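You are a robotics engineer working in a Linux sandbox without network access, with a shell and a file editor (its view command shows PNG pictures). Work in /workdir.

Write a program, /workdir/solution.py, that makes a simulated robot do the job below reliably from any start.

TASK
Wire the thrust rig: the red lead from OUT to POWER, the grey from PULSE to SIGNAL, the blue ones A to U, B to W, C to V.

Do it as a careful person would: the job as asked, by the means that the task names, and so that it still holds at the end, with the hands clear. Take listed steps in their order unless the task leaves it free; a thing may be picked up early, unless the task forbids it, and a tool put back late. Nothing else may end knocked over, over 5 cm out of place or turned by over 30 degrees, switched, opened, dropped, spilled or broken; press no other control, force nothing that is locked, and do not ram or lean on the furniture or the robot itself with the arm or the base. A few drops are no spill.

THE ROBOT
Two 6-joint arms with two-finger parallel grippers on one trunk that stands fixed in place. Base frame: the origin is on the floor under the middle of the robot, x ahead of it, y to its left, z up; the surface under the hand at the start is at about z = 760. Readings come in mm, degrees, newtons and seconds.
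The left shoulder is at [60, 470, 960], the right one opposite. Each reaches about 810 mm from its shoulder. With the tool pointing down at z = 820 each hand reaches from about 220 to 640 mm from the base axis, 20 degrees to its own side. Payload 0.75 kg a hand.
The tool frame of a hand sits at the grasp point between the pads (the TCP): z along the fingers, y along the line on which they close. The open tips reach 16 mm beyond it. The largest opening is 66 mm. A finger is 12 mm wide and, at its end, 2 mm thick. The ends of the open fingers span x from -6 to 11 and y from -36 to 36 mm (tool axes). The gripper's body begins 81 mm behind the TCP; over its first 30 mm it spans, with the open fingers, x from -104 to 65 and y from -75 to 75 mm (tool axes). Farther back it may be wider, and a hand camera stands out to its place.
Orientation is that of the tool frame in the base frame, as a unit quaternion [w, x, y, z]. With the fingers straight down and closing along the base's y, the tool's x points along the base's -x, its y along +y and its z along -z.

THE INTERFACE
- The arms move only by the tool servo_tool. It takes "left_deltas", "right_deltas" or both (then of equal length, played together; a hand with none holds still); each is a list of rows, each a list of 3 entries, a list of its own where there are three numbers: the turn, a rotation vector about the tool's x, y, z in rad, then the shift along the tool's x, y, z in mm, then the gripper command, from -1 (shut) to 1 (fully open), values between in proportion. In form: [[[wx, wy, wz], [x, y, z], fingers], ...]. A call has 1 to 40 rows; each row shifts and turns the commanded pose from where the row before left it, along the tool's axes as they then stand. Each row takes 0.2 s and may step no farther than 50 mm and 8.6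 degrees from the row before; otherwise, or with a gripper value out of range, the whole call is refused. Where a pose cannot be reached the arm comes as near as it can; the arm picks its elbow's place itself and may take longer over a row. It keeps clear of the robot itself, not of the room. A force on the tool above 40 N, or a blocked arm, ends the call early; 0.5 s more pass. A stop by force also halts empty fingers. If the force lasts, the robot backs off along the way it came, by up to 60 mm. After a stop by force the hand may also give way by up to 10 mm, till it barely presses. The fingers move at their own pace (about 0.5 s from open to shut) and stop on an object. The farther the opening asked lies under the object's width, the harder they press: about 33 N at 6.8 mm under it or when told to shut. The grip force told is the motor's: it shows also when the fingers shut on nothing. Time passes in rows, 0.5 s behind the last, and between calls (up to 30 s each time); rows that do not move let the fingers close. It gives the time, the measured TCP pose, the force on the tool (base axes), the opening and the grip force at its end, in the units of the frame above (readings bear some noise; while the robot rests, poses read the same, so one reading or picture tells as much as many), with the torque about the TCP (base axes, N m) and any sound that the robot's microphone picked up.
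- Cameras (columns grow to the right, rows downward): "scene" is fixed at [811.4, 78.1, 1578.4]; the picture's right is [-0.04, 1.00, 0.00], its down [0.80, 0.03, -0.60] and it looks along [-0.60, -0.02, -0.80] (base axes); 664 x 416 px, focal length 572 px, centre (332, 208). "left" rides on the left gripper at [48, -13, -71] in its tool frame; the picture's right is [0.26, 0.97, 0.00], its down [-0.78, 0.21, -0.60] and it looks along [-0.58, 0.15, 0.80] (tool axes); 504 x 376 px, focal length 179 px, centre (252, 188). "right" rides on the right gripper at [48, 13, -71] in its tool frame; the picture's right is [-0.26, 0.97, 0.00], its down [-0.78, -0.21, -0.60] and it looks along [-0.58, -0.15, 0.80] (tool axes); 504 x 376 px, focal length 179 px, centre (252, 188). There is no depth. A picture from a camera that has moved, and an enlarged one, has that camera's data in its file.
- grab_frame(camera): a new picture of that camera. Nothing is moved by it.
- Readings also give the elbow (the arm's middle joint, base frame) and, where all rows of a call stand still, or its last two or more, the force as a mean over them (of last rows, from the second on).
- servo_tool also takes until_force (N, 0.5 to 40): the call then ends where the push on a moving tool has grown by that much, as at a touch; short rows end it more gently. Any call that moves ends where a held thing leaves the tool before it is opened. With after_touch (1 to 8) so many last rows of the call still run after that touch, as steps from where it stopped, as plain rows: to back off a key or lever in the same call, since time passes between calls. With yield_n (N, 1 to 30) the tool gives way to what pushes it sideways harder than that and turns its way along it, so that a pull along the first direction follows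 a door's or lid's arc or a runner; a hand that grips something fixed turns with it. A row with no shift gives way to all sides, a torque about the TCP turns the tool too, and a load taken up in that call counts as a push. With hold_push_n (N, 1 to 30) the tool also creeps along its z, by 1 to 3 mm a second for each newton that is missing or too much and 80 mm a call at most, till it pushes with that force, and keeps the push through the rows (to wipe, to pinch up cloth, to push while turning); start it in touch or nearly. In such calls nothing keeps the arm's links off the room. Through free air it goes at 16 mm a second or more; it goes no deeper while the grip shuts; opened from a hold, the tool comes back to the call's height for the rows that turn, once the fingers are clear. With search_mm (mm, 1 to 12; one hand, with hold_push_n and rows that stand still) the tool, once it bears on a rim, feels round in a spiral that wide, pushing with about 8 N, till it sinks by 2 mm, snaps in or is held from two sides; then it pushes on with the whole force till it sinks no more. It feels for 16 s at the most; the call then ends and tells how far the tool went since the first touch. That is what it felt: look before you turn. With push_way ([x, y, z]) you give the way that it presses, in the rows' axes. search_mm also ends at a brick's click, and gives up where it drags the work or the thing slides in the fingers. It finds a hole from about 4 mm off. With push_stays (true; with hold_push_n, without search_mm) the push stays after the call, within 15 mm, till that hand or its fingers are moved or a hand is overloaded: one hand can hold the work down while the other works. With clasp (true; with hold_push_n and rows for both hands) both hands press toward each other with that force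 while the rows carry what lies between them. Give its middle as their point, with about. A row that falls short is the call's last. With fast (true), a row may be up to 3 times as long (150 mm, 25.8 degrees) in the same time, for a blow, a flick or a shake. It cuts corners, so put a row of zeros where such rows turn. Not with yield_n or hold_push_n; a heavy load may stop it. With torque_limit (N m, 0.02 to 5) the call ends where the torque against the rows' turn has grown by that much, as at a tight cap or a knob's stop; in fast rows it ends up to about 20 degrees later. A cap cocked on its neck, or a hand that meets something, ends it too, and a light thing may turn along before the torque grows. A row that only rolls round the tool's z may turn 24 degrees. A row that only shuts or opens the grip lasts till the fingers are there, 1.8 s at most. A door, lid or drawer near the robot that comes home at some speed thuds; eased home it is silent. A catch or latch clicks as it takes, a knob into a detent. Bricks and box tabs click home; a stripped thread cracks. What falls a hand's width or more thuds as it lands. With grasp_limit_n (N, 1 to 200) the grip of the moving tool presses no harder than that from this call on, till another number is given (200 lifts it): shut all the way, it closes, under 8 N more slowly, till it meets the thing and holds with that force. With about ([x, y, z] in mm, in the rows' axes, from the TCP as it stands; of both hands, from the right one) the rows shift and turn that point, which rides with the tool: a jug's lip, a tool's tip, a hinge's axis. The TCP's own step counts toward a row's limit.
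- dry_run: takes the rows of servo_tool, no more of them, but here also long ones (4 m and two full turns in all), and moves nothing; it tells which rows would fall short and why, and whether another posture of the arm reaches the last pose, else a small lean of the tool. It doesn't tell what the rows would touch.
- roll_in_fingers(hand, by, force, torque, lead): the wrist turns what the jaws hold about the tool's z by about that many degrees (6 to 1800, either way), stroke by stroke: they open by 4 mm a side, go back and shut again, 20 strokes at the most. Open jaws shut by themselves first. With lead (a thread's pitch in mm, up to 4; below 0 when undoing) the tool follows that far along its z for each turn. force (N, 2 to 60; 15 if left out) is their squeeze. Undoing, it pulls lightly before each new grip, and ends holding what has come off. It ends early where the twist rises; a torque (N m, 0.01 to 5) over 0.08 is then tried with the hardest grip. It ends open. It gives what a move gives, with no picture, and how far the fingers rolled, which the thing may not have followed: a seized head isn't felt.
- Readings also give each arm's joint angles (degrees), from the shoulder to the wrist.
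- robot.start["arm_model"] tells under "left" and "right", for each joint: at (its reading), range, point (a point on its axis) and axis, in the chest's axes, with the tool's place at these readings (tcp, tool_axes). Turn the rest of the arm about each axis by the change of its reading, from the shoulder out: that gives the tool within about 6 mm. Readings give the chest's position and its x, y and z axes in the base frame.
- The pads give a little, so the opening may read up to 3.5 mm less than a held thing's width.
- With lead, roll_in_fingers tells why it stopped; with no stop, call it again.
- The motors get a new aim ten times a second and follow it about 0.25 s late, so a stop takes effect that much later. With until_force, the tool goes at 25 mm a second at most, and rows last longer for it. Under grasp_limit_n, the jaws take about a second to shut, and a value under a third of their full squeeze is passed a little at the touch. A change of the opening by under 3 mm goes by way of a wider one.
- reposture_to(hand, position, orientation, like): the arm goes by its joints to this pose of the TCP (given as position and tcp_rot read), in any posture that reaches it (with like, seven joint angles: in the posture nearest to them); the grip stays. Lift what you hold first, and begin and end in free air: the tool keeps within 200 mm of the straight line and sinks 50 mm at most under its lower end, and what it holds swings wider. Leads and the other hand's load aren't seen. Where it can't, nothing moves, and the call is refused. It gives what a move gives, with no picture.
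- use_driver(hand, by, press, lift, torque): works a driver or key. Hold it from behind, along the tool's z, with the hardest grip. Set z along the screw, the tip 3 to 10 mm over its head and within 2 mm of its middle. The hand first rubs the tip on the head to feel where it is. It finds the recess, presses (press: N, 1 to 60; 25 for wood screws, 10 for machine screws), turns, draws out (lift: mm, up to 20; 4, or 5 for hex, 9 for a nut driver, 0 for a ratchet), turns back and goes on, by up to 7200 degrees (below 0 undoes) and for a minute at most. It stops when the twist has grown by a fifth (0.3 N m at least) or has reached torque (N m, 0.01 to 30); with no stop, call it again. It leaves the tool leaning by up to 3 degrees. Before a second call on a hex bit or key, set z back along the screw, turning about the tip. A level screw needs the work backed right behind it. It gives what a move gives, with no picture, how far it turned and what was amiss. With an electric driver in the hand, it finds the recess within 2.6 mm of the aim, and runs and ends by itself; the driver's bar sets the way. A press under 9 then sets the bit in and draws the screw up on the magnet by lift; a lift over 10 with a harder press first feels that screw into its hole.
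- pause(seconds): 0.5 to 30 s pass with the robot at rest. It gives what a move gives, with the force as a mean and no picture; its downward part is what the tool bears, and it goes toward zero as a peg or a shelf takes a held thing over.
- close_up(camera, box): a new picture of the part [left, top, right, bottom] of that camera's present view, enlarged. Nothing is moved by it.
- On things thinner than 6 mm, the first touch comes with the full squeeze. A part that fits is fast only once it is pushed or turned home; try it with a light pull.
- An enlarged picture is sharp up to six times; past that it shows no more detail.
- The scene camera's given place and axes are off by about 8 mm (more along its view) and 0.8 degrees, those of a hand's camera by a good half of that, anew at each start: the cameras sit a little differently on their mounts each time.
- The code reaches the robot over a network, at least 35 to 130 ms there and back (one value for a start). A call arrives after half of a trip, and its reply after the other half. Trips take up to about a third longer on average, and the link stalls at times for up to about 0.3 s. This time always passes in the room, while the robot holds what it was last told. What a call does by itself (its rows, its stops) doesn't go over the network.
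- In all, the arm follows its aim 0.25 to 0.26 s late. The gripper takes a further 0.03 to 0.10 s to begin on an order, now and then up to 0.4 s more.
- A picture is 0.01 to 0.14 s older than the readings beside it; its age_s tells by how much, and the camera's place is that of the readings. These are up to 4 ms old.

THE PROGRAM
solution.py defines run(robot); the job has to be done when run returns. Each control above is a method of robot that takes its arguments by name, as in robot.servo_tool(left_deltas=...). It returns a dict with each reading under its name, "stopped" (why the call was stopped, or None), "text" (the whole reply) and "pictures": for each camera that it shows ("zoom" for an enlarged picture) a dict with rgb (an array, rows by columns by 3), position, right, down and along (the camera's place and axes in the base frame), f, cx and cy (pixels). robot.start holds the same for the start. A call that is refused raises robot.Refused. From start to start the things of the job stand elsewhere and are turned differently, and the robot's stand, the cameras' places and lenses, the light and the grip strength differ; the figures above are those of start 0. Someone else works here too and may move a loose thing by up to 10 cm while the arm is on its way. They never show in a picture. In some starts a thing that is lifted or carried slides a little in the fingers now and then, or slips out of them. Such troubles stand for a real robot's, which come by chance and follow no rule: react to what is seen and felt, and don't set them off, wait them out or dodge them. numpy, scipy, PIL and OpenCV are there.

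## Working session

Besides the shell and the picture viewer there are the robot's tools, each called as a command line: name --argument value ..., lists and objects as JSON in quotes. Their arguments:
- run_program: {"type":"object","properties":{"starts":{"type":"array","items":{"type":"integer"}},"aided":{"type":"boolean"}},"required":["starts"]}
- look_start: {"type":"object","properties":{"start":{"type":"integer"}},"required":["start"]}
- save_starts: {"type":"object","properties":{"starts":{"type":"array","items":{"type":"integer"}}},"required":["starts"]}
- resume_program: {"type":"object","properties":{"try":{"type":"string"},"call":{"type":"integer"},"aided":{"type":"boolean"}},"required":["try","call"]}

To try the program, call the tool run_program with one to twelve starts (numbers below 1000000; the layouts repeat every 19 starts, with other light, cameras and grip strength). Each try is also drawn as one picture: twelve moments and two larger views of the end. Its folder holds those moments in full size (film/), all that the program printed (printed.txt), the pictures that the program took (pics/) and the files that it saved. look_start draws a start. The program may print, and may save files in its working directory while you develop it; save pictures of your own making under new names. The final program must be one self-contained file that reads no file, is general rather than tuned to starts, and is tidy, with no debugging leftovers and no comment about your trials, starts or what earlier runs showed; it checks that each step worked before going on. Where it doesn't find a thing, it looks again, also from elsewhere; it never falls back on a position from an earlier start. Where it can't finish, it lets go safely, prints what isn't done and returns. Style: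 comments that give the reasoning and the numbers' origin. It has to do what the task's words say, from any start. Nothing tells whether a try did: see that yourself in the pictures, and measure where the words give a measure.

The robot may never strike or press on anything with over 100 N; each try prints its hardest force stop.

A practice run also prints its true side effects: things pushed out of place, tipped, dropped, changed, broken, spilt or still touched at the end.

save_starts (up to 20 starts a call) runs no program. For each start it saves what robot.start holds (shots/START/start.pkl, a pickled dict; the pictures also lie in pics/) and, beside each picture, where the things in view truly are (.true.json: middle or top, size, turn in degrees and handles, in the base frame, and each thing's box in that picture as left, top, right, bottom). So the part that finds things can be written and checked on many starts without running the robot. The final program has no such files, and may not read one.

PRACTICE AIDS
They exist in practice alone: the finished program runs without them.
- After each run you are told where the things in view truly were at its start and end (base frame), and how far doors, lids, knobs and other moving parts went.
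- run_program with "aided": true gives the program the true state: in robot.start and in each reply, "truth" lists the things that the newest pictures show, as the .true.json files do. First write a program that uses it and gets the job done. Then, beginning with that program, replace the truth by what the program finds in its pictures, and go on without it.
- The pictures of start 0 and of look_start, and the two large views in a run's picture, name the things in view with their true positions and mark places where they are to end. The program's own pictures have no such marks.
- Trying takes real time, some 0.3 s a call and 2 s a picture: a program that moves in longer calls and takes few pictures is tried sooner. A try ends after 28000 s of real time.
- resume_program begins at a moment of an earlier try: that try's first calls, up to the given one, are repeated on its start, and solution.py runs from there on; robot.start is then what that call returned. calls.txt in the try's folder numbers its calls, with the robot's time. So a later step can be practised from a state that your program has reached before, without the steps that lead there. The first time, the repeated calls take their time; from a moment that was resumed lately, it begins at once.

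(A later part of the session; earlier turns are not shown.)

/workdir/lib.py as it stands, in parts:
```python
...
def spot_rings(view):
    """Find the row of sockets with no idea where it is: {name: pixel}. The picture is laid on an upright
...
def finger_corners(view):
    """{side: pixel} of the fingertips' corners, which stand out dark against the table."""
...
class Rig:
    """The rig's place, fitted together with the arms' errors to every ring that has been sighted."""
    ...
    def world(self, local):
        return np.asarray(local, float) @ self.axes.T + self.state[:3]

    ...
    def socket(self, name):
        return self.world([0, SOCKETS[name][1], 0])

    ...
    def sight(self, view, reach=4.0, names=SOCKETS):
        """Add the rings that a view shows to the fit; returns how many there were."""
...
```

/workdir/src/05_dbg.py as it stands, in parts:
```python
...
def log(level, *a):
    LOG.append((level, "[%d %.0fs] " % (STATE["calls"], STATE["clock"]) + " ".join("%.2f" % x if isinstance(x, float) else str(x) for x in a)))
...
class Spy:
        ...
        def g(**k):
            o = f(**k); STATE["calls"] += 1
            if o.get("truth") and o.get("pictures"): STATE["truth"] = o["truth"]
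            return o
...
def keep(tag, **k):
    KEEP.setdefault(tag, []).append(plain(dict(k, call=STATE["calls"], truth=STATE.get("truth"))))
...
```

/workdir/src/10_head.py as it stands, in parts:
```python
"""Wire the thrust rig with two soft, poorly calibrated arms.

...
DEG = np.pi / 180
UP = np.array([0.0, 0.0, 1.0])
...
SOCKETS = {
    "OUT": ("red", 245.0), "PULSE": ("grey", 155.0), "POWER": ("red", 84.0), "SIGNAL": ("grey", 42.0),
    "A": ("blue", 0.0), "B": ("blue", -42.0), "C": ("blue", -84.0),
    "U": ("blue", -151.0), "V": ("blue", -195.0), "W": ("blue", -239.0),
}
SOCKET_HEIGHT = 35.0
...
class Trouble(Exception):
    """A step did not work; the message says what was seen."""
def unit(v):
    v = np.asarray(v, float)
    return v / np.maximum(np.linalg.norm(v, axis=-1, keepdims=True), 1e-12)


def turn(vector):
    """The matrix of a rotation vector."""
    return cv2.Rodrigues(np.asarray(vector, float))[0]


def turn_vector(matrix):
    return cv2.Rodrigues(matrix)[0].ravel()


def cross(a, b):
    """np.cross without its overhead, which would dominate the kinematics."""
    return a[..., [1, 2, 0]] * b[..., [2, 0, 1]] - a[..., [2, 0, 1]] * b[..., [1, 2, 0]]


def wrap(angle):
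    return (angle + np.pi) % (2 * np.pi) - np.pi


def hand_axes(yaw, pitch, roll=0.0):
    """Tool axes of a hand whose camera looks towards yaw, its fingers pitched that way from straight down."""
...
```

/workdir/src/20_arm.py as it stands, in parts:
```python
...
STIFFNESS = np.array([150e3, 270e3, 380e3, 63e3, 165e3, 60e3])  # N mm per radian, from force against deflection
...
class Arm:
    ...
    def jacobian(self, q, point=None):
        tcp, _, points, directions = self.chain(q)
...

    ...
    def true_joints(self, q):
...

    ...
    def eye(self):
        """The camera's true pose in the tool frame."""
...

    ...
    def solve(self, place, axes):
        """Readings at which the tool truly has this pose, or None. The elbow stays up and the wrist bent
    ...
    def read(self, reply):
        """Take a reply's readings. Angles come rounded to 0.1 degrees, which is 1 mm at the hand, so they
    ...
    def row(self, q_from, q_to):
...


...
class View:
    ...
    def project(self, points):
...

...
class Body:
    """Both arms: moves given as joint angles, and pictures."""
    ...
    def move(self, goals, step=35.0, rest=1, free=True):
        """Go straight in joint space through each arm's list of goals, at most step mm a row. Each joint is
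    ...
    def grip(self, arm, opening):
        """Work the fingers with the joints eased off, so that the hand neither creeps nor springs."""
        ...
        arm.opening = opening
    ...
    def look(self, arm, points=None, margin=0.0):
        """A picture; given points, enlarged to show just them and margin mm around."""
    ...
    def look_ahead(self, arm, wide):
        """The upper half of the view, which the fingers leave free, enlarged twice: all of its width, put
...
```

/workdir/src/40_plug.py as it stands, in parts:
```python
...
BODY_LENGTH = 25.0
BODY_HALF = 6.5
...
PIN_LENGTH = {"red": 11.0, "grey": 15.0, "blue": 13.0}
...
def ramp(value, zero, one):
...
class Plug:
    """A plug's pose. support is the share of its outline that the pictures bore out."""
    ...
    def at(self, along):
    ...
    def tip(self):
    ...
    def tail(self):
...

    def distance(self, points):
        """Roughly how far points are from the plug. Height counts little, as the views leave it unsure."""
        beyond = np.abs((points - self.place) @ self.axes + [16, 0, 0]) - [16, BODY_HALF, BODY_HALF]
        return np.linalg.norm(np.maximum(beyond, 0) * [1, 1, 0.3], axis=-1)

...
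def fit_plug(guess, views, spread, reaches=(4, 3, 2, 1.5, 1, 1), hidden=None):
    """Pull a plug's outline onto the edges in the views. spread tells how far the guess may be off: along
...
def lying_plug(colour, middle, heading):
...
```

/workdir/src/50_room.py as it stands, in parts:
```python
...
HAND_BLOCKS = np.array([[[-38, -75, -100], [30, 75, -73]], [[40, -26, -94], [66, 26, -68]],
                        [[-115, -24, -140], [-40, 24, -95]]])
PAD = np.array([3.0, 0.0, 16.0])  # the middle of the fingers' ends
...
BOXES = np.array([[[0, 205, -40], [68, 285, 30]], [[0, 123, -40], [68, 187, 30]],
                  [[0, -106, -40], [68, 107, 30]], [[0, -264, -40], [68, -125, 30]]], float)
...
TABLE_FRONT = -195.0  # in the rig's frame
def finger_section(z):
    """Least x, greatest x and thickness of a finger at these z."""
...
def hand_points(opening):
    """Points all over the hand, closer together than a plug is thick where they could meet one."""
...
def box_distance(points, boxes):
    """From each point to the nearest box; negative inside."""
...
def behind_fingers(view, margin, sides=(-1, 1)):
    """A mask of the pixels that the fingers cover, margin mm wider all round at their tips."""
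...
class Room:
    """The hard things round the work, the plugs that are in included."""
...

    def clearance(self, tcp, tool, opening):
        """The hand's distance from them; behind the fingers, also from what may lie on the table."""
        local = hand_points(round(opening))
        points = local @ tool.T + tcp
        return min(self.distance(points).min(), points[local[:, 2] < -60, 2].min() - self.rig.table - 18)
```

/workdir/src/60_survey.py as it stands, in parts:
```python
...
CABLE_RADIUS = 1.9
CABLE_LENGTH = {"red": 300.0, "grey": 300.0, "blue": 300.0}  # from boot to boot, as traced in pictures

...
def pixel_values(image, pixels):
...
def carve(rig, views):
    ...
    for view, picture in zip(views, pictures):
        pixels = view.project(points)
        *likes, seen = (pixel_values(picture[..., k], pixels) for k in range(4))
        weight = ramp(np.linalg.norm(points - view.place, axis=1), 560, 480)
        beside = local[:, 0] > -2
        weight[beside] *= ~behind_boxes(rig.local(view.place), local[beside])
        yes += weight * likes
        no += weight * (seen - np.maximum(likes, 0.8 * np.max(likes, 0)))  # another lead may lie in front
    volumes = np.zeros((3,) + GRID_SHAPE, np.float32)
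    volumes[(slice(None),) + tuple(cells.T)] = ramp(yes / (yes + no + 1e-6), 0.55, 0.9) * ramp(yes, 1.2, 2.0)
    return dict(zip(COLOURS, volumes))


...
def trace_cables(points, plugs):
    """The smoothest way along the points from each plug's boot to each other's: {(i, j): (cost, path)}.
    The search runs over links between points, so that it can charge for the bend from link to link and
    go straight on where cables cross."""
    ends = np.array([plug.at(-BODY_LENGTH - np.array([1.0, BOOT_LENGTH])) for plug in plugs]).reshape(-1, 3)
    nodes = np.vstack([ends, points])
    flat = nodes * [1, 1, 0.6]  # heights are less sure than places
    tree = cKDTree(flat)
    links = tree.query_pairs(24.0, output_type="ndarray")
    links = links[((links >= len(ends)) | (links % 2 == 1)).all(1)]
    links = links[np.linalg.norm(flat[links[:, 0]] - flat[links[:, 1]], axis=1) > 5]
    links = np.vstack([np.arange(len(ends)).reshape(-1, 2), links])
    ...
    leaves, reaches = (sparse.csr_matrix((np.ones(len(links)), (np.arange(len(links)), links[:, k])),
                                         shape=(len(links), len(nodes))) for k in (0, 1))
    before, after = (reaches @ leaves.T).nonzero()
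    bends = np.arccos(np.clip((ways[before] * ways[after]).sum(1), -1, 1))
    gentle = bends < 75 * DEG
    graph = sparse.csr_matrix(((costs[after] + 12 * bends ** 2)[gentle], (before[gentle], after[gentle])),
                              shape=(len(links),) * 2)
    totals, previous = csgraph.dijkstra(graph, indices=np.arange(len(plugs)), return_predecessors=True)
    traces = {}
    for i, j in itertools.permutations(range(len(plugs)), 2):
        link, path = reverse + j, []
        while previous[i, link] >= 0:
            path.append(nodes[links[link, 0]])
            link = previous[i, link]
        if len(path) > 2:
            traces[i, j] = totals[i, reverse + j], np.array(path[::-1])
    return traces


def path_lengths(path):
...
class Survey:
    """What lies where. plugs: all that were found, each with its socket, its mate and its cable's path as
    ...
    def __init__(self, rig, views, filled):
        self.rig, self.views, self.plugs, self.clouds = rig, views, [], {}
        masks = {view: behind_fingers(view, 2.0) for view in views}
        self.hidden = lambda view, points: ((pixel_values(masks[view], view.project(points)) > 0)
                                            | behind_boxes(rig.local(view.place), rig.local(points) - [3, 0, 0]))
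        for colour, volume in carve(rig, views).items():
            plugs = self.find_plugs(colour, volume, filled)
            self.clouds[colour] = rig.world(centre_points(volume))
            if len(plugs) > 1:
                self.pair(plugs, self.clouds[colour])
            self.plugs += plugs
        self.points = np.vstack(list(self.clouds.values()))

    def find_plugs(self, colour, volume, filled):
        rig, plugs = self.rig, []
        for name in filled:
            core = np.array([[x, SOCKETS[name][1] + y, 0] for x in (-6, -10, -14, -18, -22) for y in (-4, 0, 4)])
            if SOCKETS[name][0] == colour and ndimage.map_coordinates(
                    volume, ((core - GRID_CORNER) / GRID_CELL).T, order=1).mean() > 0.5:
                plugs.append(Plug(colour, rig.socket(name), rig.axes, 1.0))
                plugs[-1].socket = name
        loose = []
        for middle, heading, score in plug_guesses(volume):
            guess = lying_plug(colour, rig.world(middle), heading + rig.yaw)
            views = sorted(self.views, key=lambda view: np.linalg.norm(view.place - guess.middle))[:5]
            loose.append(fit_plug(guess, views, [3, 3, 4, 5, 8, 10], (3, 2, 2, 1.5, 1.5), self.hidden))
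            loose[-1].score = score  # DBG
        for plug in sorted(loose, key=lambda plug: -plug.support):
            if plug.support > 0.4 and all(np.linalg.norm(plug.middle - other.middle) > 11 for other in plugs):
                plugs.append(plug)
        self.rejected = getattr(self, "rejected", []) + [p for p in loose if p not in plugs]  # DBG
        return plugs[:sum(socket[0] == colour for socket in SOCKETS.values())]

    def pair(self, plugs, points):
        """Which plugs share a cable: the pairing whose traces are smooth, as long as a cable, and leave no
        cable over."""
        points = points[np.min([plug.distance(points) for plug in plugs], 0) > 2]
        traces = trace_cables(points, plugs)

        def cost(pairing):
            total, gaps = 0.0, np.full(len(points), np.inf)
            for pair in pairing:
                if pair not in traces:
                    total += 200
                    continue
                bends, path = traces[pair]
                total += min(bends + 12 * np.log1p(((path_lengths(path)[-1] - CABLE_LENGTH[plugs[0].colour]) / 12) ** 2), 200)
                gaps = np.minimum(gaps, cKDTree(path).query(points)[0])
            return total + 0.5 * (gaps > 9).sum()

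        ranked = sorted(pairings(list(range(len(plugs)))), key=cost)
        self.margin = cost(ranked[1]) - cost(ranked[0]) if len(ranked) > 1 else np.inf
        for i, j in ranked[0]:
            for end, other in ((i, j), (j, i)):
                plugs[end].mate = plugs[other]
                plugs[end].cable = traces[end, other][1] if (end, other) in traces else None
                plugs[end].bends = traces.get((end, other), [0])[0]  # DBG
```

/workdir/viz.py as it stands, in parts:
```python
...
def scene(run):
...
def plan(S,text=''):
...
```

View /workdir/v/m.png

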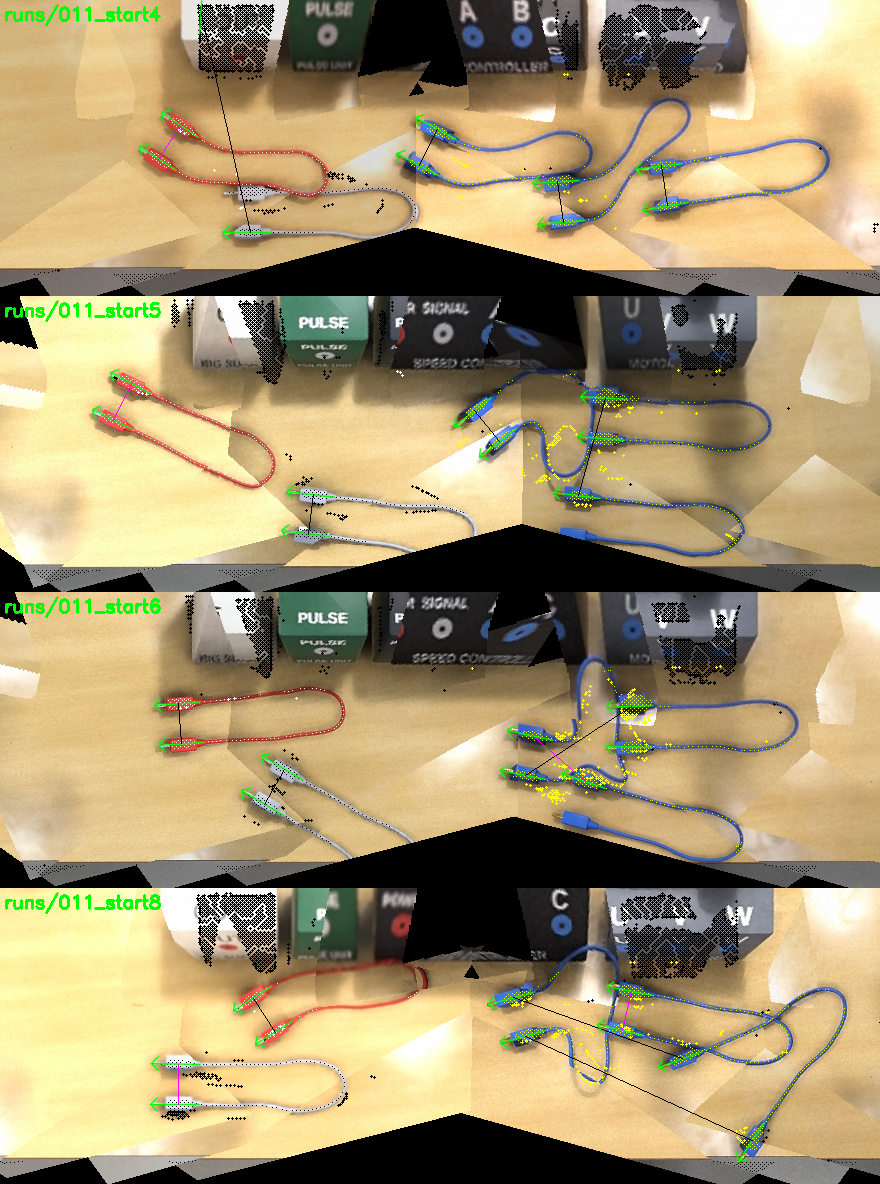

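```bash
cd /workdir && python3 - <<'E'
s=open('src/60_survey.py').read()
s=s.replace('CABLE_LENGTH = {"red": 300.0, "grey": 300.0, "blue": 300.0}','CABLE_LENGTH = 312.0').replace("CABLE_LENGTH[plugs[0].colour]","CABLE_LENGTH")
s=s.replace('''    volumes = np.zeros((3,)''','''    # Grey cannot be told from the boxes' tops, nor from the floor beyond the table's edge.
    yes[1] *= (box_distance(local * [1, 1, 0], BOXES) > 4) & (local[:, 0] > TABLE_FRONT) & (local[:, 1] > -120)
    volumes = np.zeros((3,)''')
a=s.index("    traces = {}\n");b=s.index("    return traces")
s=s[:a]+'''    traces = {}
    for i, j in itertools.product(range(len(plugs)), repeat=2):
        farthest = np.argmax(np.linalg.norm(nodes[links[:, 0]] - plugs[i].tail, axis=1) * (totals[i] < 20))
        link = last = farthest if i == j else reverse + j
        path = []
        while previous[i, link] >= 0:
            path.append(nodes[links[link, 0]])
            link = previous[i, link]
        if len(path) > 2:
            traces[i, j] = totals[i, last], np.array(path[::-1])
'''+s[b:]
s=s.replace('''to each other's: {(i, j): (cost, path)}.
    The search runs over links between points, so that it can charge for the bend from link to link and
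    go straight on where cables cross."""''','''to each other's: {(i, j): (cost, path)};
    (i, i) is as much of a plug's cable as can be followed safely. The search runs over links between points,
    so that it can charge for the bend from link to link and go straight on where cables cross."""''')
s=s.replace("            if len(plugs) > 1:\n","            if plugs:\n")
s=s.replace('''        for i, j in ranked[0]:
            for end, other in ((i, j), (j, i)):
                plugs[end].mate = plugs[other]
                plugs[end].cable = traces[end, other][1] if (end, other) in traces else None
                plugs[end].bends = traces.get((end, other), [0])[0]  # DBG
''','''        mates = dict(ranked[0] + [pair[::-1] for pair in ranked[0]])
        for k, plug in enumerate(plugs):
            plug.mate = plugs[mates[k]] if k in mates else None
            plug.cable = traces.get((k, mates.get(k)), traces.get((k, k), (0, plug.tail[None])))[1]
            plug.bends = traces.get((k, mates.get(k)), [0])[0]  # DBG
''')
open('src/60_survey.py','w').write(s)
s=open('src/50_room.py').read()
s=s.replace('''    def clearance(self, tcp, tool, opening):''','''    def clearance(self, tcp, tool, opening):''')
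open('src/50_room.py','w').write(s)
E
cat > src/70_plan.py <<'E'
# ---------------------------------------------------------------------------------------------------
# Choosing grasps
# ---------------------------------------------------------------------------------------------------

HOVER = 52.0  # over a grasp: clears the plugs that are in (42 mm), yet what slips falls only a little


class Grasp:
    """A way to hold a plug or a cable. frame: x along the thing, z the side that the hand comes from."""

    def __init__(self, pad, frame, pitch, opening, cost):
        self.pad, self.frame, self.pitch, self.opening, self.cost = pad, frame, pitch, opening, cost

    def pose(self, above=0.0):
        tool = self.frame @ hand_axes(0, self.pitch)
        return self.pad + above * self.frame[:, 2] - tool @ PAD, tool

    def joints(self, arm):
        """The arm's angles at the grasp, or None if it cannot get both there and above it."""
        q = arm.solve(*self.pose())
        high = None if q is None else arm.solve(*self.pose(HOVER))
        fine = high is not None and np.abs(high - q).max() < 40 * DEG
        return q if fine and min(q[2], high[2]) > 38 * DEG and abs(q[5]) < 166 * DEG else None

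    def moved(self, origin, to, yaw):
        """The same hold on the thing, once its point origin has gone elsewhere and it has turned."""
        spin = turn(UP * yaw)
        return Grasp(to + spin @ (self.pad - origin), spin @ self.frame, self.pitch, self.opening, self.cost)


def along_frame(direction, roll):
    heading, climb = np.arctan2(direction[1], direction[0]), np.arcsin(unit(direction)[2])
    return turn(UP * heading) @ turn([0, -climb, 0]) @ turn([roll, 0, 0])


def turning(plug):
    """Positive if this plug belongs in the left one of its lead's sockets, so that the cable ends up in a
    plain U; the other way round it would have to cross itself."""
    mate = plug.mate
    if np.linalg.norm(plug.cable[-1] - mate.tail) > 1:
        return cross(mate.middle - plug.middle, plug.axes[:, 0] + mate.axes[:, 0])[2]
    steps = np.diff(np.vstack([plug.middle, plug.cable, mate.middle]), axis=0)
    return wrap(np.diff(np.arctan2(steps[:, 1], steps[:, 0]))).sum() + plug.heading - mate.heading


class Planner:
    """Weighs grasps against what a survey shows. Costs are in rough units: 1 is a small blemish, 5 is about
    as bad as having to move the thing first."""

    def __init__(self, room, survey, failed):
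        self.room, self.rig, self.survey, self.failed = room, room.rig, survey, failed
        self.known = {}

    def clutter(self, plug):
        """Points of everything loose but this plug itself."""
        points = self.survey.points
        apart = np.min([other.distance(points) for other in self.survey.plugs], 0) > 2
        shell = np.array(list(itertools.product(np.linspace(-23, -2, 5), (-4.5, 4.5), (-4.5, 4.5))))
        others = [np.vstack([shell @ other.axes.T + other.place, np.linspace(other.tail, other.tip, 13)])
                  for other in self.survey.plugs if other is not plug]
        points = np.vstack([points[apart]] + others)
        lying = points[:, 2] < self.rig.table + 4.5
        points[lying, 2] = self.rig.table + CABLE_RADIUS
        return points

    def weigh(self, grasps, clutter, floor):
        """Drop the grasps that would hit something hard, and add to the others what they would touch."""
        kept = []
        for grasp in grasps:
            tcp, tool = grasp.pose()
            if (hand_points(grasp.opening) @ tool[2]).min() + tcp[2] < self.rig.table + floor:
                continue
            clearance = self.room.clearance(tcp, tool, grasp.opening)
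            if clearance < 2:
                continue
            local = (clutter - tcp) @ tool
            x, y, z = local.T
            front, back, thick = finger_section(z)
            # How deep a point lies in the fingers' outline, seen along the line on which they close.
            depth = ramp(np.minimum(np.minimum(x - front, back - x), PAD[2] - z - 0.5), -3.5, 0)
            beside = np.abs(y) - grasp.opening / 2
            pinched = depth * ramp(beside, 3, 1) * (z > -60)
            pressed = depth * ramp(beside - thick, 3.5, 1) * (z > -72)
            brushed = box_distance(local, HAND_BLOCKS) < 4
            grasp.cost += (1.5 * ramp(clearance, 8, 2) + 0.8 * pinched.sum() + 0.6 * pressed.sum() + 0.1 * brushed.sum()
                           + sum(2.5 * (np.linalg.norm(grasp.pad - pad) < 4) + (np.linalg.norm(grasp.pad - pad) < 15)
                                 for pad in self.failed))
            kept.append(grasp)
        return sorted(kept, key=lambda grasp: grasp.cost)

    def on_plug(self, plug, backwards=False):
        """Grasps across a plug's body. The fingers lean towards the pin, which keeps them off the box when
        the plug goes in; shallow grasps pass over cables that lie beside it."""
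        if (plug, backwards) not in self.known:
            direction = plug.axes[:, 0] * (-1 if backwards else 1)
            face = along_frame(direction, 0).T @ plug.axes[:, 2]
            lies = wrap(4 * np.arctan2(-face[1], face[2])) / 4
            grasps = []
            for pitch, roll, behind, opening, depth in itertools.product(
                    (22, 15, 31), (0, 12, -12, 24, -24), (13, 18, 9), (26, 20), (2.0, -0.7, -2.5)):
                frame = along_frame(direction, lies + roll * DEG)
                cost = (0.05 * abs(pitch - 22) + 0.003 * roll ** 2 + 0.15 * abs(behind - 13) + 0.08 * (26 - opening)
                        + 0.11 * (2 - depth) ** 2 + 0.5 * backwards)
                grasps.append(Grasp(plug.at(-behind) - depth * frame[:, 2], frame, pitch * DEG, opening, cost))
            self.known[plug, backwards] = self.weigh(grasps, self.clutter(plug), 1.0)
        return self.known[plug, backwards]

    def seat(self, arm, name, pitch):
        """How an arm gets a plug into a socket: (roll, angles), or None. The pins are round, so the hand may
        roll about them towards its own shoulder, which it needs for the middle of the row."""
        if (arm, name, pitch) not in self.known:
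            self.known[arm, name, pitch] = None
            for roll in -arm.sign * np.arange(0, 36, 7) * DEG:
                grasp = Grasp(self.rig.world([-10, SOCKETS[name][1], 0]), along_frame(self.rig.axes[:, 0], roll), pitch, 20, 0)
                q = arm.solve(*grasp.pose())
                if q is not None and q[2] > 48 * DEG and self.room.clearance(*grasp.pose(), 20) > 0:
                    self.known[arm, name, pitch] = roll, q
                    break
        return self.known[arm, name, pitch]

    def direct(self, plug, name):
        """The best way to take a plug and put it in without a change of grip: (cost, arm, grasp, roll)."""
        best = np.inf, None, None, None
        for arm in self.rig.arms:
            for grasp in self.on_plug(plug)[:80]:
                seat = self.seat(arm, name, grasp.pitch)
                if seat is None:
                    continue
                cost = grasp.cost + 3 * abs(seat[0])
                q = grasp.joints(arm) if cost < best[0] else None
                # The long way round would wind the cable up.
                if q is not None and abs(seat[1][5] - q[5]) < 200 * DEG:
                    best = cost, arm, grasp, seat[0]
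        return best

    def in_the_way(self, middles, name):
        """From 0 to 1, how badly plugs lying here would be covered by a socket's plug and its cable."""
        local = self.rig.local(middles)
        return ramp(np.abs(local[..., 1] - SOCKETS[name][1]), 42, 30) * ramp(local[..., 0], -115, -85)

    def spots(self, plug, avoid, target):
        """Where a plug might be laid, best first: (cost, middle, heading). Free table, not in front of the
        sockets to avoid, near the socket that it is meant for, and within its cable's reach."""
        rig, clutter = self.rig, self.clutter(plug)
        own = cKDTree(plug.cable[path_lengths(plug.cable) < 110]).query(clutter)[0] < 7
        tree = cKDTree(np.vstack([clutter[~own, :2], [[0, 0]]]))
        x, y, heading = (grid.ravel() for grid in np.meshgrid(
            np.arange(-160, -60, 10), np.arange(-340, 400, 10), np.arange(-90, 91, 30) * DEG))
        middles = rig.world(np.column_stack([x, y, np.full(len(x), BODY_HALF - SOCKET_HEIGHT)]))
        ways = np.column_stack([np.cos(heading), np.sin(heading)])
        gaps = np.min([tree.query(middles[:, :2] + along * ways)[0] for along in (-18, -6, 6, 18)], 0)
        moves = np.linalg.norm(middles - plug.middle, axis=1)
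        costs = (4 * ramp(gaps, 24, 6) + moves / 70 + 5 * ramp(moves, 30, 15) + 0.5 * np.abs(heading)
                 + 0.6 * np.abs(wrap(heading - plug.heading)) + 3 * ramp(middles[:, 0], 300, 270)
                 + ramp(x, -135, -160) + np.abs(y - SOCKETS[target][1]) / 90)
        for name in avoid:
            costs += 6 * self.in_the_way(middles, name) + 2 * ramp(np.abs(y - SOCKETS[name][1]), 30, 15)
        if plug.mate is not None:
            costs += 20 * ramp(np.linalg.norm(middles - plug.mate.tail, axis=1), 190, 260)
        return [(costs[k], middles[k], heading[k]) for k in np.argsort(costs)[:60]]

    def shift(self, plug, avoid, target):
        """The best way to lay a plug where it can be taken for its socket: (cost, arm, grasp, same grasp there)."""
        best = np.inf, None, None, None
        grasps = sorted(self.on_plug(plug) + self.on_plug(plug, True), key=lambda grasp: grasp.cost)
        takes = []
        for arm, backwards in itertools.product(self.rig.arms, (False, True)):
            found = ((arm, grasp, grasp.joints(arm)) for grasp in self.on_plug(plug, backwards)[:50])
            takes += itertools.islice((take for take in found if take[2] is not None), 2)
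        for spot_cost, middle, heading in self.spots(plug, avoid, target) if takes else ():
            later = Grasp(middle, turn(UP * heading), 22 * DEG, 26, 0)
            if not any(self.seat(arm, target, later.pitch) and later.joints(arm) is not None for arm in self.rig.arms):
                spot_cost += 4
            for arm, grasp, q in takes:
                cost = grasp.cost + 0.4 * spot_cost
                if cost < best[0]:
                    there = grasp.moved(plug.middle, middle + UP, wrap(heading - plug.heading))
                    there.frame = along_frame(there.frame[:, 0] * [1, 1, 0], 0)
                    q_there = there.joints(arm)
                    if (q_there is not None and abs(q_there[5] - q[5]) < 200 * DEG
                            and self.room.clearance(*there.pose(), there.opening) > 6):
                        best = cost, arm, grasp, there
        return best

    def drag(self, plug, avoid, target):
        """The best way to pull a plug that cannot be grasped into the open by its cable; as shift."""
        best = np.inf, None, None, None
        lengths, clutter = path_lengths(plug.cable), self.clutter(plug)

        def cable(along):
            return np.column_stack([np.interp(along, lengths, plug.cable[:, k]) for k in range(3)])

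        spots = self.spots(plug, avoid, target)[:30]
        for along in np.arange(10, min(lengths[-1] - 8, 200), 12):
            near, place, far = cable(along + np.array([-9, 0, 9]))
            others = clutter[cKDTree(cable(along + np.arange(-30, 31, 2)) * [1, 1, 0.5]).query(clutter * [1, 1, 0.5])[0] > 3]
            pad = np.r_[place[:2], max(place[2] - 7, self.rig.table + 0.3)]
            grasps = [Grasp(pad, along_frame(way * (near - far) * [1, 1, 0], roll * DEG), 0.0, opening,
                            1.5 + along / 50 + 0.1 * abs(roll) + 0.1 * (20 - opening))
                      for way in (1, -1) for roll in (0, 10, -10) for opening in (20, 13)]
            for arm, grasp in itertools.product(self.rig.arms, self.weigh(grasps, others, -1.5)[:4]):
                q = grasp.joints(arm) if grasp.cost < best[0] else None
                for spot_cost, middle, _ in spots if q is not None else ():
                    # The plug trails the hand, so the hand has to go past the spot by the cable between.
                    end = middle + unit(middle - plug.middle) * 0.8 * np.linalg.norm(place - plug.middle)
                    local = np.clip(self.rig.local(end), [TABLE_FRONT + 8, -380, -99], [-60, 450, 99])
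                    end, wanted = self.rig.world(np.r_[local[:2], 4 - SOCKET_HEIGHT]), end
                    cost = grasp.cost + 0.4 * spot_cost + np.linalg.norm(end - wanted) / 30
                    taut = (plug.mate is not None and plug.mate.socket
                            and np.linalg.norm(end - plug.mate.tail) > CABLE_LENGTH - along - 40)
                    there = grasp.moved(grasp.pad, end, 0.0)
                    if cost < best[0] and not taut and self.clear_between(arm, grasp, there):
                        best = cost, arm, grasp, there
        return best

    def clear_between(self, arm, grasp, there):
        """Whether the shut hand can slide straight from one place to the other."""
        q, q_there = grasp.joints(arm), there.joints(arm)
        return q_there is not None and abs(q_there[5] - q[5]) < np.pi and all(
            self.room.clearance(tcp, grasp.pose()[1], 4) > 4 for tcp in np.linspace(grasp.pose()[0], there.pose()[0], 9)[1:])
E
sed -i '/grasps = sorted(self.on_plug(plug) + self/d' src/70_plan.py
cat > src/80_job.py <<'E'
# ---------------------------------------------------------------------------------------------------
# The job
# ---------------------------------------------------------------------------------------------------

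LEADS = (("OUT", "POWER"), ("PULSE", "SIGNAL"), ("A", "U"), ("B", "W"), ("C", "V"))  # left socket first
HELD_WIDTH = (10.3, 13.3)  # the 13 mm body reads 11.8 between the soft pads; with a cable beside it, more


class Job:
    def __init__(self, robot):
        self.body = Body(robot)
        self.arms = self.body.arms
        self.rig = Rig(self.arms)
        self.room = Room(self.rig)
        self.failed = []  # where the fingers have closed in vain

    # ----- getting about

    def travel(self, goals, rest=2):
        """Empty hands to their goals, raising the shoulder on the way by as much as the room needs."""
        paths, share = {}, np.linspace(0, 1, 9)[:, None]
        for arm, goal in goals.items():
            for raised in (0, 3, 6, 10, 15, 22):
                path = arm.q + share * (goal - arm.q) - np.sqrt(4 * share * (1 - share)) * np.eye(6)[1] * raised * DEG
                poses = [arm.pose(q) for q in path]
                gaps = np.array([self.room.clearance(*pose, max(arm.width, arm.opening)) for pose in poses])
                heights = np.array([pose[0][2] for pose in poses]) - self.rig.table
                if (gaps[1:-1].min() >= min(25, gaps[0], gaps[-1])
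                        and heights[1:-1].min() >= min(heights[0] + 15, heights[-1] + 15, 100)):
                    break
            paths[arm] = path[1:] if raised else goal
        self.body.move(paths, rest=rest)

    def go_alone(self, arm, goal):
        """One hand to its goal, the other out of the way beside its own shoulder."""
        other = self.body.other(arm)
        self.travel({arm: goal, other: self.parked(other)})

    def parked(self, arm):
        return arm.solve([270, arm.sign * 420, 980], hand_axes(0, 10 * DEG))

    def reach(self, arm, tcp, tool):
        q = arm.solve(tcp, tool)
        if q is None:
            raise Trouble("the %s arm does not reach %s" % (arm.side, np.round(tcp)))
        return q

    def slide(self, arm, poses, step, free=True):
        """Through poses that lie close together, so that the wrist has no call to turn over."""
        path = [self.reach(arm, *pose) for pose in poses]
        if np.abs(np.diff([arm.q] + path, axis=0)).max() > 220 * DEG:
            raise Trouble("the %s wrist is at its limit" % arm.side)
        self.body.move({arm: path}, step, free=free)

    # ----- calibration

    def gaze(self, arm, target, azimuth, elevation, distance, roll):
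        """Angles at which the camera sees the target just clear of the fingertips (degrees given)."""
        direction = turn(UP * azimuth * DEG) @ [np.cos(elevation * DEG), 0, -np.sin(elevation * DEG)]
        tool = turn(direction * roll * DEG) @ hand_axes(azimuth * DEG, (73 - elevation) * DEG)
        return arm.solve(target - direction * distance - tool @ arm.eye()[0], tool)

    def find_rig(self):
        blind = list(self.arms)
        for x, y, z, yaw, pitch in ((300, 170, 930, 10, 45), (270, 130, 950, 0, 55), (340, 210, 940, 25, 42),
                                    (250, 220, 920, 20, 55), (330, 130, 960, 0, 38)):
            self.body.move({arm: self.reach(arm, [x, arm.sign * y, z], hand_axes(-arm.sign * yaw * DEG, pitch * DEG))
                            for arm in blind}, rest=2)
            for arm in list(blind):
                view = self.body.look(arm)
                pixels = spot_rings(view)
                log(0, "first", arm.side, len(pixels))  # DBG
                if pixels:
                    self.rig.sightings.append((view, pixels, 1.0))
                    blind.remove(arm)
            if not blind:
                return self.rig.fit(8)
        raise Trouble("the row of sockets is not to be seen")

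    def calibrate(self, arm):
        """The readings are degrees off, so each arm is calibrated on the rings: from far and from many
        sides, then in the postures of plugging in. Last the camera finds its own fingertips."""
        rig, body = self.rig, self.body
        for k, (along, azimuth, elevation, distance, roll) in enumerate((
                (130, 0, 38, 240, 0), (190, 35, 38, 220, 0), (200, -5, 38, 180, 25), (150, -50, 40, 200, -10),
                (0, -40, 35, 230, 10), (20, -15, 50, 190, -20))):
            target = rig.world([0, arm.sign * along, 0])
            q = self.gaze(arm, target, arm.sign * azimuth, elevation, distance, arm.sign * roll)
            if q is not None:
                self.go_alone(arm, q)
                tcp, tool = arm.pose()
                rings = np.array([rig.socket(name) for name in SOCKETS])
                rays = unit(np.vstack([rings, target]) - tcp - tool @ arm.eye()[0])
                facing = (rays[:-1] @ rig.axes[:, 0] > 0.4) & (rays[:-1] @ rays[-1] > 0.8)
                rig.sight(body.look(arm, np.vstack([rings[facing], target]), 16), 16 if k < 4 else 8)
        for name in ("A", "POWER", "PULSE", "OUT") if arm.sign > 0 else ("B", "C", "U", "W"):
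            tools = [hand_axes(0, 25 * DEG, -arm.sign * roll * DEG) for roll in (0, 10, 20, 30)]
            postures = [arm.solve(rig.socket(name) + rig.axes @ [-40, 0, 25] - tool @ PAD, tool) for tool in tools]
            for q in [q for q in postures if q is not None][:1]:
                self.go_alone(arm, q)
                rig.sight(body.look(arm, rig.socket(name), 25), 6, [name])
        self.go_alone(arm, self.reach(arm, rig.world([-130, arm.sign * 350, 90]), hand_axes(-arm.sign * 20 * DEG, 0)))
        for opening in (66, 40):
            body.grip(arm, opening)
            tcp, tool = arm.pose()
            view = body.look(arm, [tcp + tool @ [6, side * opening / 2, 14] for side in (-1, 1)], 10)
            corners = finger_corners(view)
            if corners:
                rig.sightings.append((view, corners, 0.7))
                rig.fit()
        log(0, "calibrated", rig.state, arm.errors[18:21], np.array(rig.misses) * 200)  # DBG

    # ----- looking over the table

    def vantage(self, arm, ahead, aside, slant):
        """Angles that put the camera high over the table, its picture's long side along the row."""
        down = np.array([np.cos(slant), 0, np.sin(slant)])
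        along = np.array([np.sin(slant), 0, -np.cos(slant)])
        tool = np.column_stack([[0, 1, 0], down, along]) @ arm.eye()[1].T
        for nearer in np.arange(0, 200, 15):
            place = [self.rig.state[0] + ahead - 0.7 * nearer, arm.sign * (aside + 0.5 * nearer), self.rig.table + 285]
            q = arm.solve(place - tool @ arm.eye()[0], tool)
            if q is not None:
                return q
        raise Trouble("the %s camera cannot be put over the table" % arm.side)

    def survey(self, offset=0.0):
        """Both hands look down from four places each, far apart so that heights come out too. offset moves
        all of them, for a second opinion."""
        views = []
        for arm in self.arms:
            arm.opening = 6.0  # nearly shut, the fingers hide least
        for ahead, aside, slant, wide in ((-40, 350, 16, False), (-270, 330, 53, False),
                                          (-280, 125, 53, True), (-50, 170, 17, True)):
            self.travel({arm: self.vantage(arm, ahead - offset / 2, aside + offset, slant * DEG) for arm in self.arms})
            views += [self.body.look_ahead(arm, wide) for arm in self.arms]
        keep("survey", views=views, filled=sorted(self.room.filled))  # DBG
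        keep("end", rig=self.rig.state, errors={a.side: a.errors for a in self.arms})  # DBG
        survey = Survey(self.rig, views, self.room.filled)
        log(0, "SURVEY m%.0f" % survey.margin, " ".join("%s%s(%d,%d,%.1f|%d s%.2f L%d/%d)" % (p.colour[0], p.socket or "", *(self.rig.local(p.middle) + [0, 0, 35]), p.heading / DEG, p.support, path_lengths(p.cable)[-1], p.bends) for p in survey.plugs))  # DBG
        return survey

    # ----- taking and laying down

    def descend(self, arm, grasp, plug=None):
        """Open fingers round a thing. A plug is looked at twice on the way, which shows whether it is still
        there and, from the two heights, exactly where."""
        arm.opening = grasp.opening
        self.go_alone(arm, self.reach(arm, *grasp.pose(HOVER)))
        views, seen, there = [], plug, grasp
        for above in (16.0, 0.0):
            if plug is not None:
                views.append(self.body.look(arm, seen.at(-15), 28))
                masks = {view: behind_fingers(view, 1.5) for view in views}
                seen = fit_plug(plug, views, [3, 3, 1, 3, 3, 8], (4, 3, 2, 1.5, 1, 1),
                                lambda view, points: pixel_values(masks[view], view.project(points)) > 0)
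                keep("hover", v=views[-1], g=plug, f=seen)  # DBG
                log(1, "hover", seen.middle - plug.middle, seen.middle[2] - self.rig.table, seen.axes[2, :2] / DEG, seen.support)  # DBG
                if seen.support < 0.4:
                    self.failed.append(grasp.pad)
                    raise Trouble("the %s plug is not where it was" % plug.colour)
                there = grasp.moved(plug.middle, np.r_[seen.middle[:2], plug.middle[2]], wrap(seen.heading - plug.heading))
            self.slide(arm, [there.pose(above)], 12 if above else 5, free=bool(above))
        log(1, "down", (arm.pose()[0] - there.pose()[0]) @ there.frame)  # DBG
        return there, seen

    def let_go(self, arm, opening, up):
        """Open just enough, and leave the way the fingers came."""
        self.body.grip(arm, opening)
        tcp, tool = arm.pose()
        self.slide(arm, [(tcp + up * height, tool) for height in (20, 45)], 12)

    def take(self, arm, grasp, plug):
        """Grasp a plug; returns its pose in the tool frame."""
        grasp, seen = self.descend(arm, grasp, plug)
        self.body.grip(arm, 0)
        log(0, "width", arm.width)  # DBG
        if not HELD_WIDTH[0] < arm.width < HELD_WIDTH[1]:
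            width = arm.width
            keep("held", v=self.body.look(arm, seen.middle, 30), g=seen, f=None)  # DBG
            self.failed.append(grasp.pad)
            self.let_go(arm, max(grasp.opening, width + 6), grasp.frame[:, 2])
            raise Trouble("the fingers closed to %.1f mm, which is not a plug held squarely" % width)
        # Closing centres the plug between the pads and squares it to them; its other three freedoms stay.
        tcp, tool = arm.pose()
        pin = unit(tool.T @ seen.axes[:, 0] * [1, 0, 1])
        middle = tool.T @ (seen.middle - tcp) * [1, 0, 1]
        held = Plug(plug.colour, middle + pin * BODY_LENGTH / 2, np.column_stack([pin, [0, 1, 0], np.cross(pin, [0, 1, 0])]))
        self.see_held(arm, held)  # DBG
        return held

    def carry(self, arm, up, tcp, tool):
        """Lift a plug, bring it away from the boxes, and over to a pose at the same height."""
        start, axes = arm.pose()
        high = start + up * max(10, self.rig.table + 60 - (start + axes @ PAD)[2])
        away = high - self.rig.axes[:, 0] * max(0, 55 + self.rig.local(high + axes @ PAD)[0])
        self.slide(arm, [(start + up * 10, axes), (high, axes), (away, axes), (tcp, tool)], 16)

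    def shift(self, plug, arm, grasp, there):
        self.take(arm, grasp, plug)
        self.carry(arm, grasp.frame[:, 2], *there.pose(HOVER))
        self.slide(arm, [there.pose(14)], 14)
        self.slide(arm, [there.pose()], 6, free=False)
        self.let_go(arm, 22, UP)

    def drag(self, arm, grasp, there):
        self.descend(arm, grasp)
        self.body.grip(arm, 0)
        width = arm.width
        log(0, "cable width", width)  # DBG
        self.failed.append(grasp.pad)
        if 1 < width < 5:
            self.slide(arm, [(tcp, grasp.pose()[1]) for tcp in np.linspace(grasp.pose(8)[0], there.pose(4)[0], 5)], 12)
        self.let_go(arm, 14, grasp.frame[:, 2])
        if not 1 < width < 5:
            raise Trouble("the fingers closed to %.1f mm, which is not one cable" % width)

    # ----- plugging in

    def see_held(self, arm, held, along=0.7):
        """Where the plug now sits in the fingers; it may have slid. along: how far it may be off along its pin."""
        tcp, tool = arm.pose()
        guess = held.carried(tcp, tool)
        view = self.body.look(arm, guess.at(-12), 20)
        mask = behind_fingers(view, 1.5, [np.sign(arm.eye()[0][1])])

        def fit(spread, reaches):
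            return fit_plug(guess, [view], spread, reaches, lambda _, points: pixel_values(mask, view.project(points)) > 0)

        seen = fit([along, 0.7, 0.7, 0.5, 2, 0.7], (2, 1.5, 1, 1))
        slid = fit([4 * along, 0.7, 2, 0.5, 10, 0.7], (6, 5, 4, 3, 2, 1.5, 1, 1))
        keep("held", v=view, g=guess, f=seen, s=slid)  # DBG
        log(1, "held", *[x for p in (seen, slid) for x in ((p.tip - guess.tip) @ guess.axes, turn_vector(guess.axes.T @ p.axes) / DEG, p.support)], arm.width)  # DBG
        if slid.support > seen.support + 0.08:
            seen = slid
        if arm.width < HELD_WIDTH[0]:
            raise Trouble("the plug has slipped from the fingers")
        return seen.carried(-tool.T @ tcp, tool.T)

    def plug_in(self, plug, name, arm, grasp, roll):
        rig, body = self.rig, self.body
        axes, hole, pin = along_frame(rig.axes[:, 0], roll), rig.socket(name), PIN_LENGTH[plug.colour]
        held = self.take(arm, grasp, plug)

        def lined_up(tip):
            tool = axes @ held.axes.T
            return hole + rig.axes @ tip - tool @ held.tip, tool

        def tip_now():
            return (held.carried(*arm.pose()).tip - hole) @ rig.axes

        def advance(tip, step, force=0.0, free=False):
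            # Only the first three joints move: they keep their direction, so their friction stays put.
            q = arm.q.copy()
            lever = held.at(pin - max(0, tip[0]))
            for _ in range(4):
                tcp, tool = arm.pose(q)
                jac = arm.jacobian(arm.true_joints(q), tcp + tool @ lever)[:3]
                q[:3] += np.linalg.solve(jac[:, :3], hole + rig.axes @ np.r_[min(0, tip[0]), tip[1:]] - tcp - tool @ lever)
            body.move({arm: q + jac.T @ rig.axes[:, 0] * force / STIFFNESS}, step, free=free)
            log(1, "advance", np.array(tip), force, "->", tip_now(), turn_vector(axes.T @ held.carried(*arm.pose()).axes) / DEG, arm.force, body.heard)  # DBG

        self.carry(arm, grasp.frame[:, 2], *lined_up([-30, 0, 25]))
        misses = []
        for attempt in range(7):
            self.slide(arm, [lined_up([-24, 0, 3])], 12)
            held = self.see_held(arm, held)
            self.slide(arm, [lined_up([-15, 0, 0])], 5)
            aim = next_aim(misses)
            advance(np.r_[-8, aim], 3, free=True)
            advance(np.r_[-3, aim], 2, free=True)
            keep("near", v=body.look(arm, hole, 14), g=held.carried(*arm.pose()), name=name)  # DBG
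            advance(np.r_[4, aim], 1.5)
            if tip_now()[0] > 2.2:
                body.heard = body.heard.replace("snap", "")
                for force in (0, 8, 14, 20):
                    advance(np.r_[pin if force else pin - 3, aim], 3, force)
                    if "snap" in body.heard:
                        self.see_held(arm, held)  # DBG
                        self.room.filled.add(name)
                        log(0, "SEATED", name, attempt, force)  # DBG
                        return self.let_go(arm, 21, axes[:, 2])
                    if tip_now()[0] < 4:
                        break
            keep("near", v=body.look(arm, hole, 14), g=held.carried(*arm.pose()), name=name + " miss")  # DBG
            misses.append(tip_now()[1:])
            advance(np.r_[-8, tip_now()[1:]], 4)
        raise Trouble("the plug does not go into %s" % name)

    # ----- deciding

    def step(self, survey, lead, later, patience):
        """One thing towards this lead: an end plugged in, or a plug moved to where it can be grasped."""
        planner = Planner(self.room, survey, self.failed)
        loose = [plug for plug in survey.plugs if not plug.socket]
        seated = [plug for plug in survey.plugs if plug.socket in lead]
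        if seated:
            options = [(plug.mate, name, 0) for plug in seated for name in lead
                       if name != plug.socket and plug.mate in loose]
        else:
            options = [(plug, name, 2.0 * ((turning(plug) > 0) != (name == lead[0])) + 1.0 * (name != lead[0]))
                       for plug in loose for name in lead if plug.colour == SOCKETS[name][0] and plug.mate in loose]
        if not options:
            raise Trouble("no plug for %s is to be seen" % " or ".join(lead))
        weighed = []
        for plug, name, cost in options:
            way = planner.direct(plug, name)
            covered = [other for other in loose if other is not plug and planner.in_the_way(other.middle, name) > 0.5]
            far = np.linalg.norm(plug.middle - self.rig.socket(lead[0])) / 60
            weighed.append((cost + min(way[0], 6) + 4 * len(covered) + far, plug, name, way, covered))
        _, plug, name, way, covered = min(weighed, key=lambda option: option[0])
        avoid = self.room.filled | set(lead)
        for other in covered if patience > 2 else ():
            target = next(end for end in lead if end != name) if other is plug.mate else later[other.colour]
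            cost, *shift = planner.shift(other, avoid - {target}, target)
            if cost < 7:
                log(0, "CLEAR", other.colour, self.rig.local(other.middle), cost, shift[0].side, self.rig.local(shift[2].pad))  # DBG
                return self.shift(other, *shift)
        if way[0] > 4:
            shift, drag = (plan(plug, avoid - {name}, name) for plan in (planner.shift, planner.drag))
            log(0, "HARD", name, self.rig.local(plug.middle), way[0], shift[0], drag[0], *[self.rig.local(g.pad) for w in (shift, drag) for g in w[2:] if g])  # DBG
            if min(shift[0], drag[0]) + (0 if patience > 2 else 5) < way[0]:
                return self.shift(plug, *shift[1:]) if shift[0] < drag[0] else self.drag(*drag[1:])
        if way[1] is None:
            raise Trouble("the plug for %s cannot be got at" % name)
        log(0, "PLUG", name, self.rig.local(plug.middle), "cost", way[0], way[1].side, "pitch", way[2].pitch / DEG, "open", way[2].opening, "pad", (way[2].pad - plug.place) @ way[2].frame, "lean", way[2].frame[2, 1] / DEG, "roll", way[3] / DEG)  # DBG
        self.plug_in(plug, name, *way[1:])

    def free_hands(self):
        """After trouble: lay down what is still held, and lift the hands."""
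        for arm in self.arms:
            tcp, tool = arm.pose()
            height = (tcp + tool @ PAD)[2] - self.rig.table
            if arm.opening == 0:
                if arm.width > 1 and height > 12:
                    back = tcp - self.rig.axes[:, 0] * max(0, 90 + self.rig.local(tcp)[0])
                    self.slide(arm, [(back, tool), (back - UP * (height - 9), tool)], 10, free=False)
                self.let_go(arm, 22, UP)

    def wire(self):
        self.find_rig()
        for arm in self.arms:
            self.calibrate(arm)
        for k, lead in enumerate(LEADS):
            later = {SOCKETS[left][0]: left for left, _ in LEADS[:k + 1] + LEADS[:k:-1]}
            offset = 0
            for patience in range(10, 0, -1):
                if self.room.filled >= set(lead):
                    break
                try:
                    self.step(self.survey(offset), lead, later, patience)
                    offset = 0
                except Trouble as trouble:
                    log(0, "TROUBLE", trouble)  # DBG
                    offset = (offset + 25) % 75
                    self.free_hands()
        self.survey()


def next_aim(misses):
    """Where across the face the hole most likely is, given where the pin has already stubbed. The held plug
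    is seen better sideways than in height, and a pin finds its hole from about a millimetre off."""
    places = np.stack(np.meshgrid(*[np.arange(-4, 4.1, 0.2)] * 2), -1)
    chance = (1 + ((places / [0.9, 1.3]) ** 2).sum(2) / 4) ** -3
    for miss in misses:
        chance *= 1 - 0.85 * np.exp(-((places - miss) ** 2).sum(2) / 2)
    return places.reshape(-1, 2)[ndimage.gaussian_filter(chance, 2).argmax()]


def run(robot):
    job = Job(robot)
    job.wire()
    print(sorted(job.room.filled))
E
python3 - <<'E'
s=open('/workdir/src/40_plug.py').read()
s=s.replace('''    def distance(self''','''    def carried(self, shift, spin):
        return Plug(self.colour, shift + spin @ self.place, spin @ self.axes, self.support)

    def distance(self''');open('/workdir/src/40_plug.py','w').write(s)
s=open('/workdir/src/60_survey.py').read()
s=s.replace('''            loose[-1].score''','''            if loose[-1].middle[2] < rig.table + BODY_HALF + 2 and np.abs(loose[-1].axes[2, :2]).max() < 9 * DEG:
                # As good as flat on the table, which is surer than what the pictures say of height and tilt.
                flat = lying_plug(colour, np.r_[loose[-1].middle[:2], rig.table + BODY_HALF], loose[-1].heading)
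                flat.support = loose[-1].support
                loose[-1] = flat
            loose[-1].score''');open('/workdir/src/60_survey.py','w').write(s)
E
python3 build.py dbg && python3 - <<'E'
import sys;sys.path.insert(0,'/workdir')
from viz import *
for s in (0,4):
    K,arms,rig=scene(f'/workdir/runs/011_start{s}')
    S=Survey(rig,[t['v'] for t in K['top']],[])
    J=Job.__new__(Job);J.rig=rig;J.room=Room(rig);J.arms=rig.arms;J.failed=[]
    for v in ((-40, 350, 16), (-270, 330, 53),(-280, 125, 53), (-50, 170, 17),(-305, 175, 53),(-295,380,53)):
        a=rig.arms[0];q=J.vantage(a,v[0],v[1],v[2]*DEG);print((q/DEG).round(),a.pose(q)[0].round())
    print(J.parked(a)/DEG)
    P=Planner(J.room,S,[])
    for p in S.plugs[::3]:
        n={'red':'OUT','grey':'SIGNAL','blue':'U'}[p.colour];t=time.time()
        print(p.colour,rig.local(p.middle),[('%.1f'%w[0],w[1] and w[1].side,'%.1fs'%(time.time()-t)) for w in (f() for f in(lambda:P.direct(p,n),lambda:P.shift(p,{'A'},n),lambda:P.drag(p,{'A'},n)))])
E
```

```text
[16. 16. 90.  7. 95.  0.] [400. 348. 964.]
[ 55. -35. 136. -13.  70.  43.] [215. 328. 990.]
[ 75.   2. 103. -15.  72.  65.] [205. 123. 990.]
[37. 30. 67. 14. 99. 22.] [391. 168. 964.]
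[ 78.  -8. 115. -15.  72.  67.] [180. 173. 990.]
[ 51. -48. 142. -11.  76.  38.] [190. 378. 990.]
[ 15.69 -32.53 135.55  -1.43  67.68  16.11]
red [-32.5  334.49 -28.5 ] [('2.7', 'left', '0.3s'), ('2.2', 'left', '1.5s'), ('inf', None, '1.6s')]
grey [-154.99  284.53  -28.5 ] [('13.7', 'left', '0.2s'), ('5.7', 'left', '1.4s'), ('5.6', 'left', '2.3s')]
blue [-122.87 -137.8   -28.5 ] [('3.6', 'right', '0.7s'), ('1.3', 'left', '1.7s'), ('inf', None, '1.7s')]
[ 13.  37.  57.   5. 108.  -7.] [503. 348. 958.]
[ 34. -19. 125. -10.  63.  18.] [321. 328. 987.]
[ 60.   9.  95. -15.  71.  44.] [311. 123. 987.]
[ 30.  47.  38.  11. 114.  12.] [473. 183. 958.]
[ 60.  -2. 107. -15.  69.  44.] [286. 173. 987.]
[ 26. -29. 133.  -8.  64.   9.] [296. 378. 987.]
[ 15.22 -32.7  135.76  -2.43  69.45  10.88]
red [-54.88 299.78 -28.5 ] [('0.0', 'left', '0.4s'), ('0.7', 'left', '1.6s'), ('3.1', 'left', '1.9s')]
grey [-121.47  230.71  -28.5 ] [('8.2', 'left', '0.3s'), ('8.3', 'left', '1.7s'), ('inf', None, '1.7s')]
blue [ -95.32 -180.74  -28.5 ] [('2.6', 'right', '0.3s'), ('3.8', 'right', '1.5s'), ('4.4', 'right', '1.6s')]
blue [-59.03  43.14 -29.55] [('3.7', 'right', '0.1s'), ('4.2', 'left', '1.4s'), ('inf', None, '1.4s')]
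```

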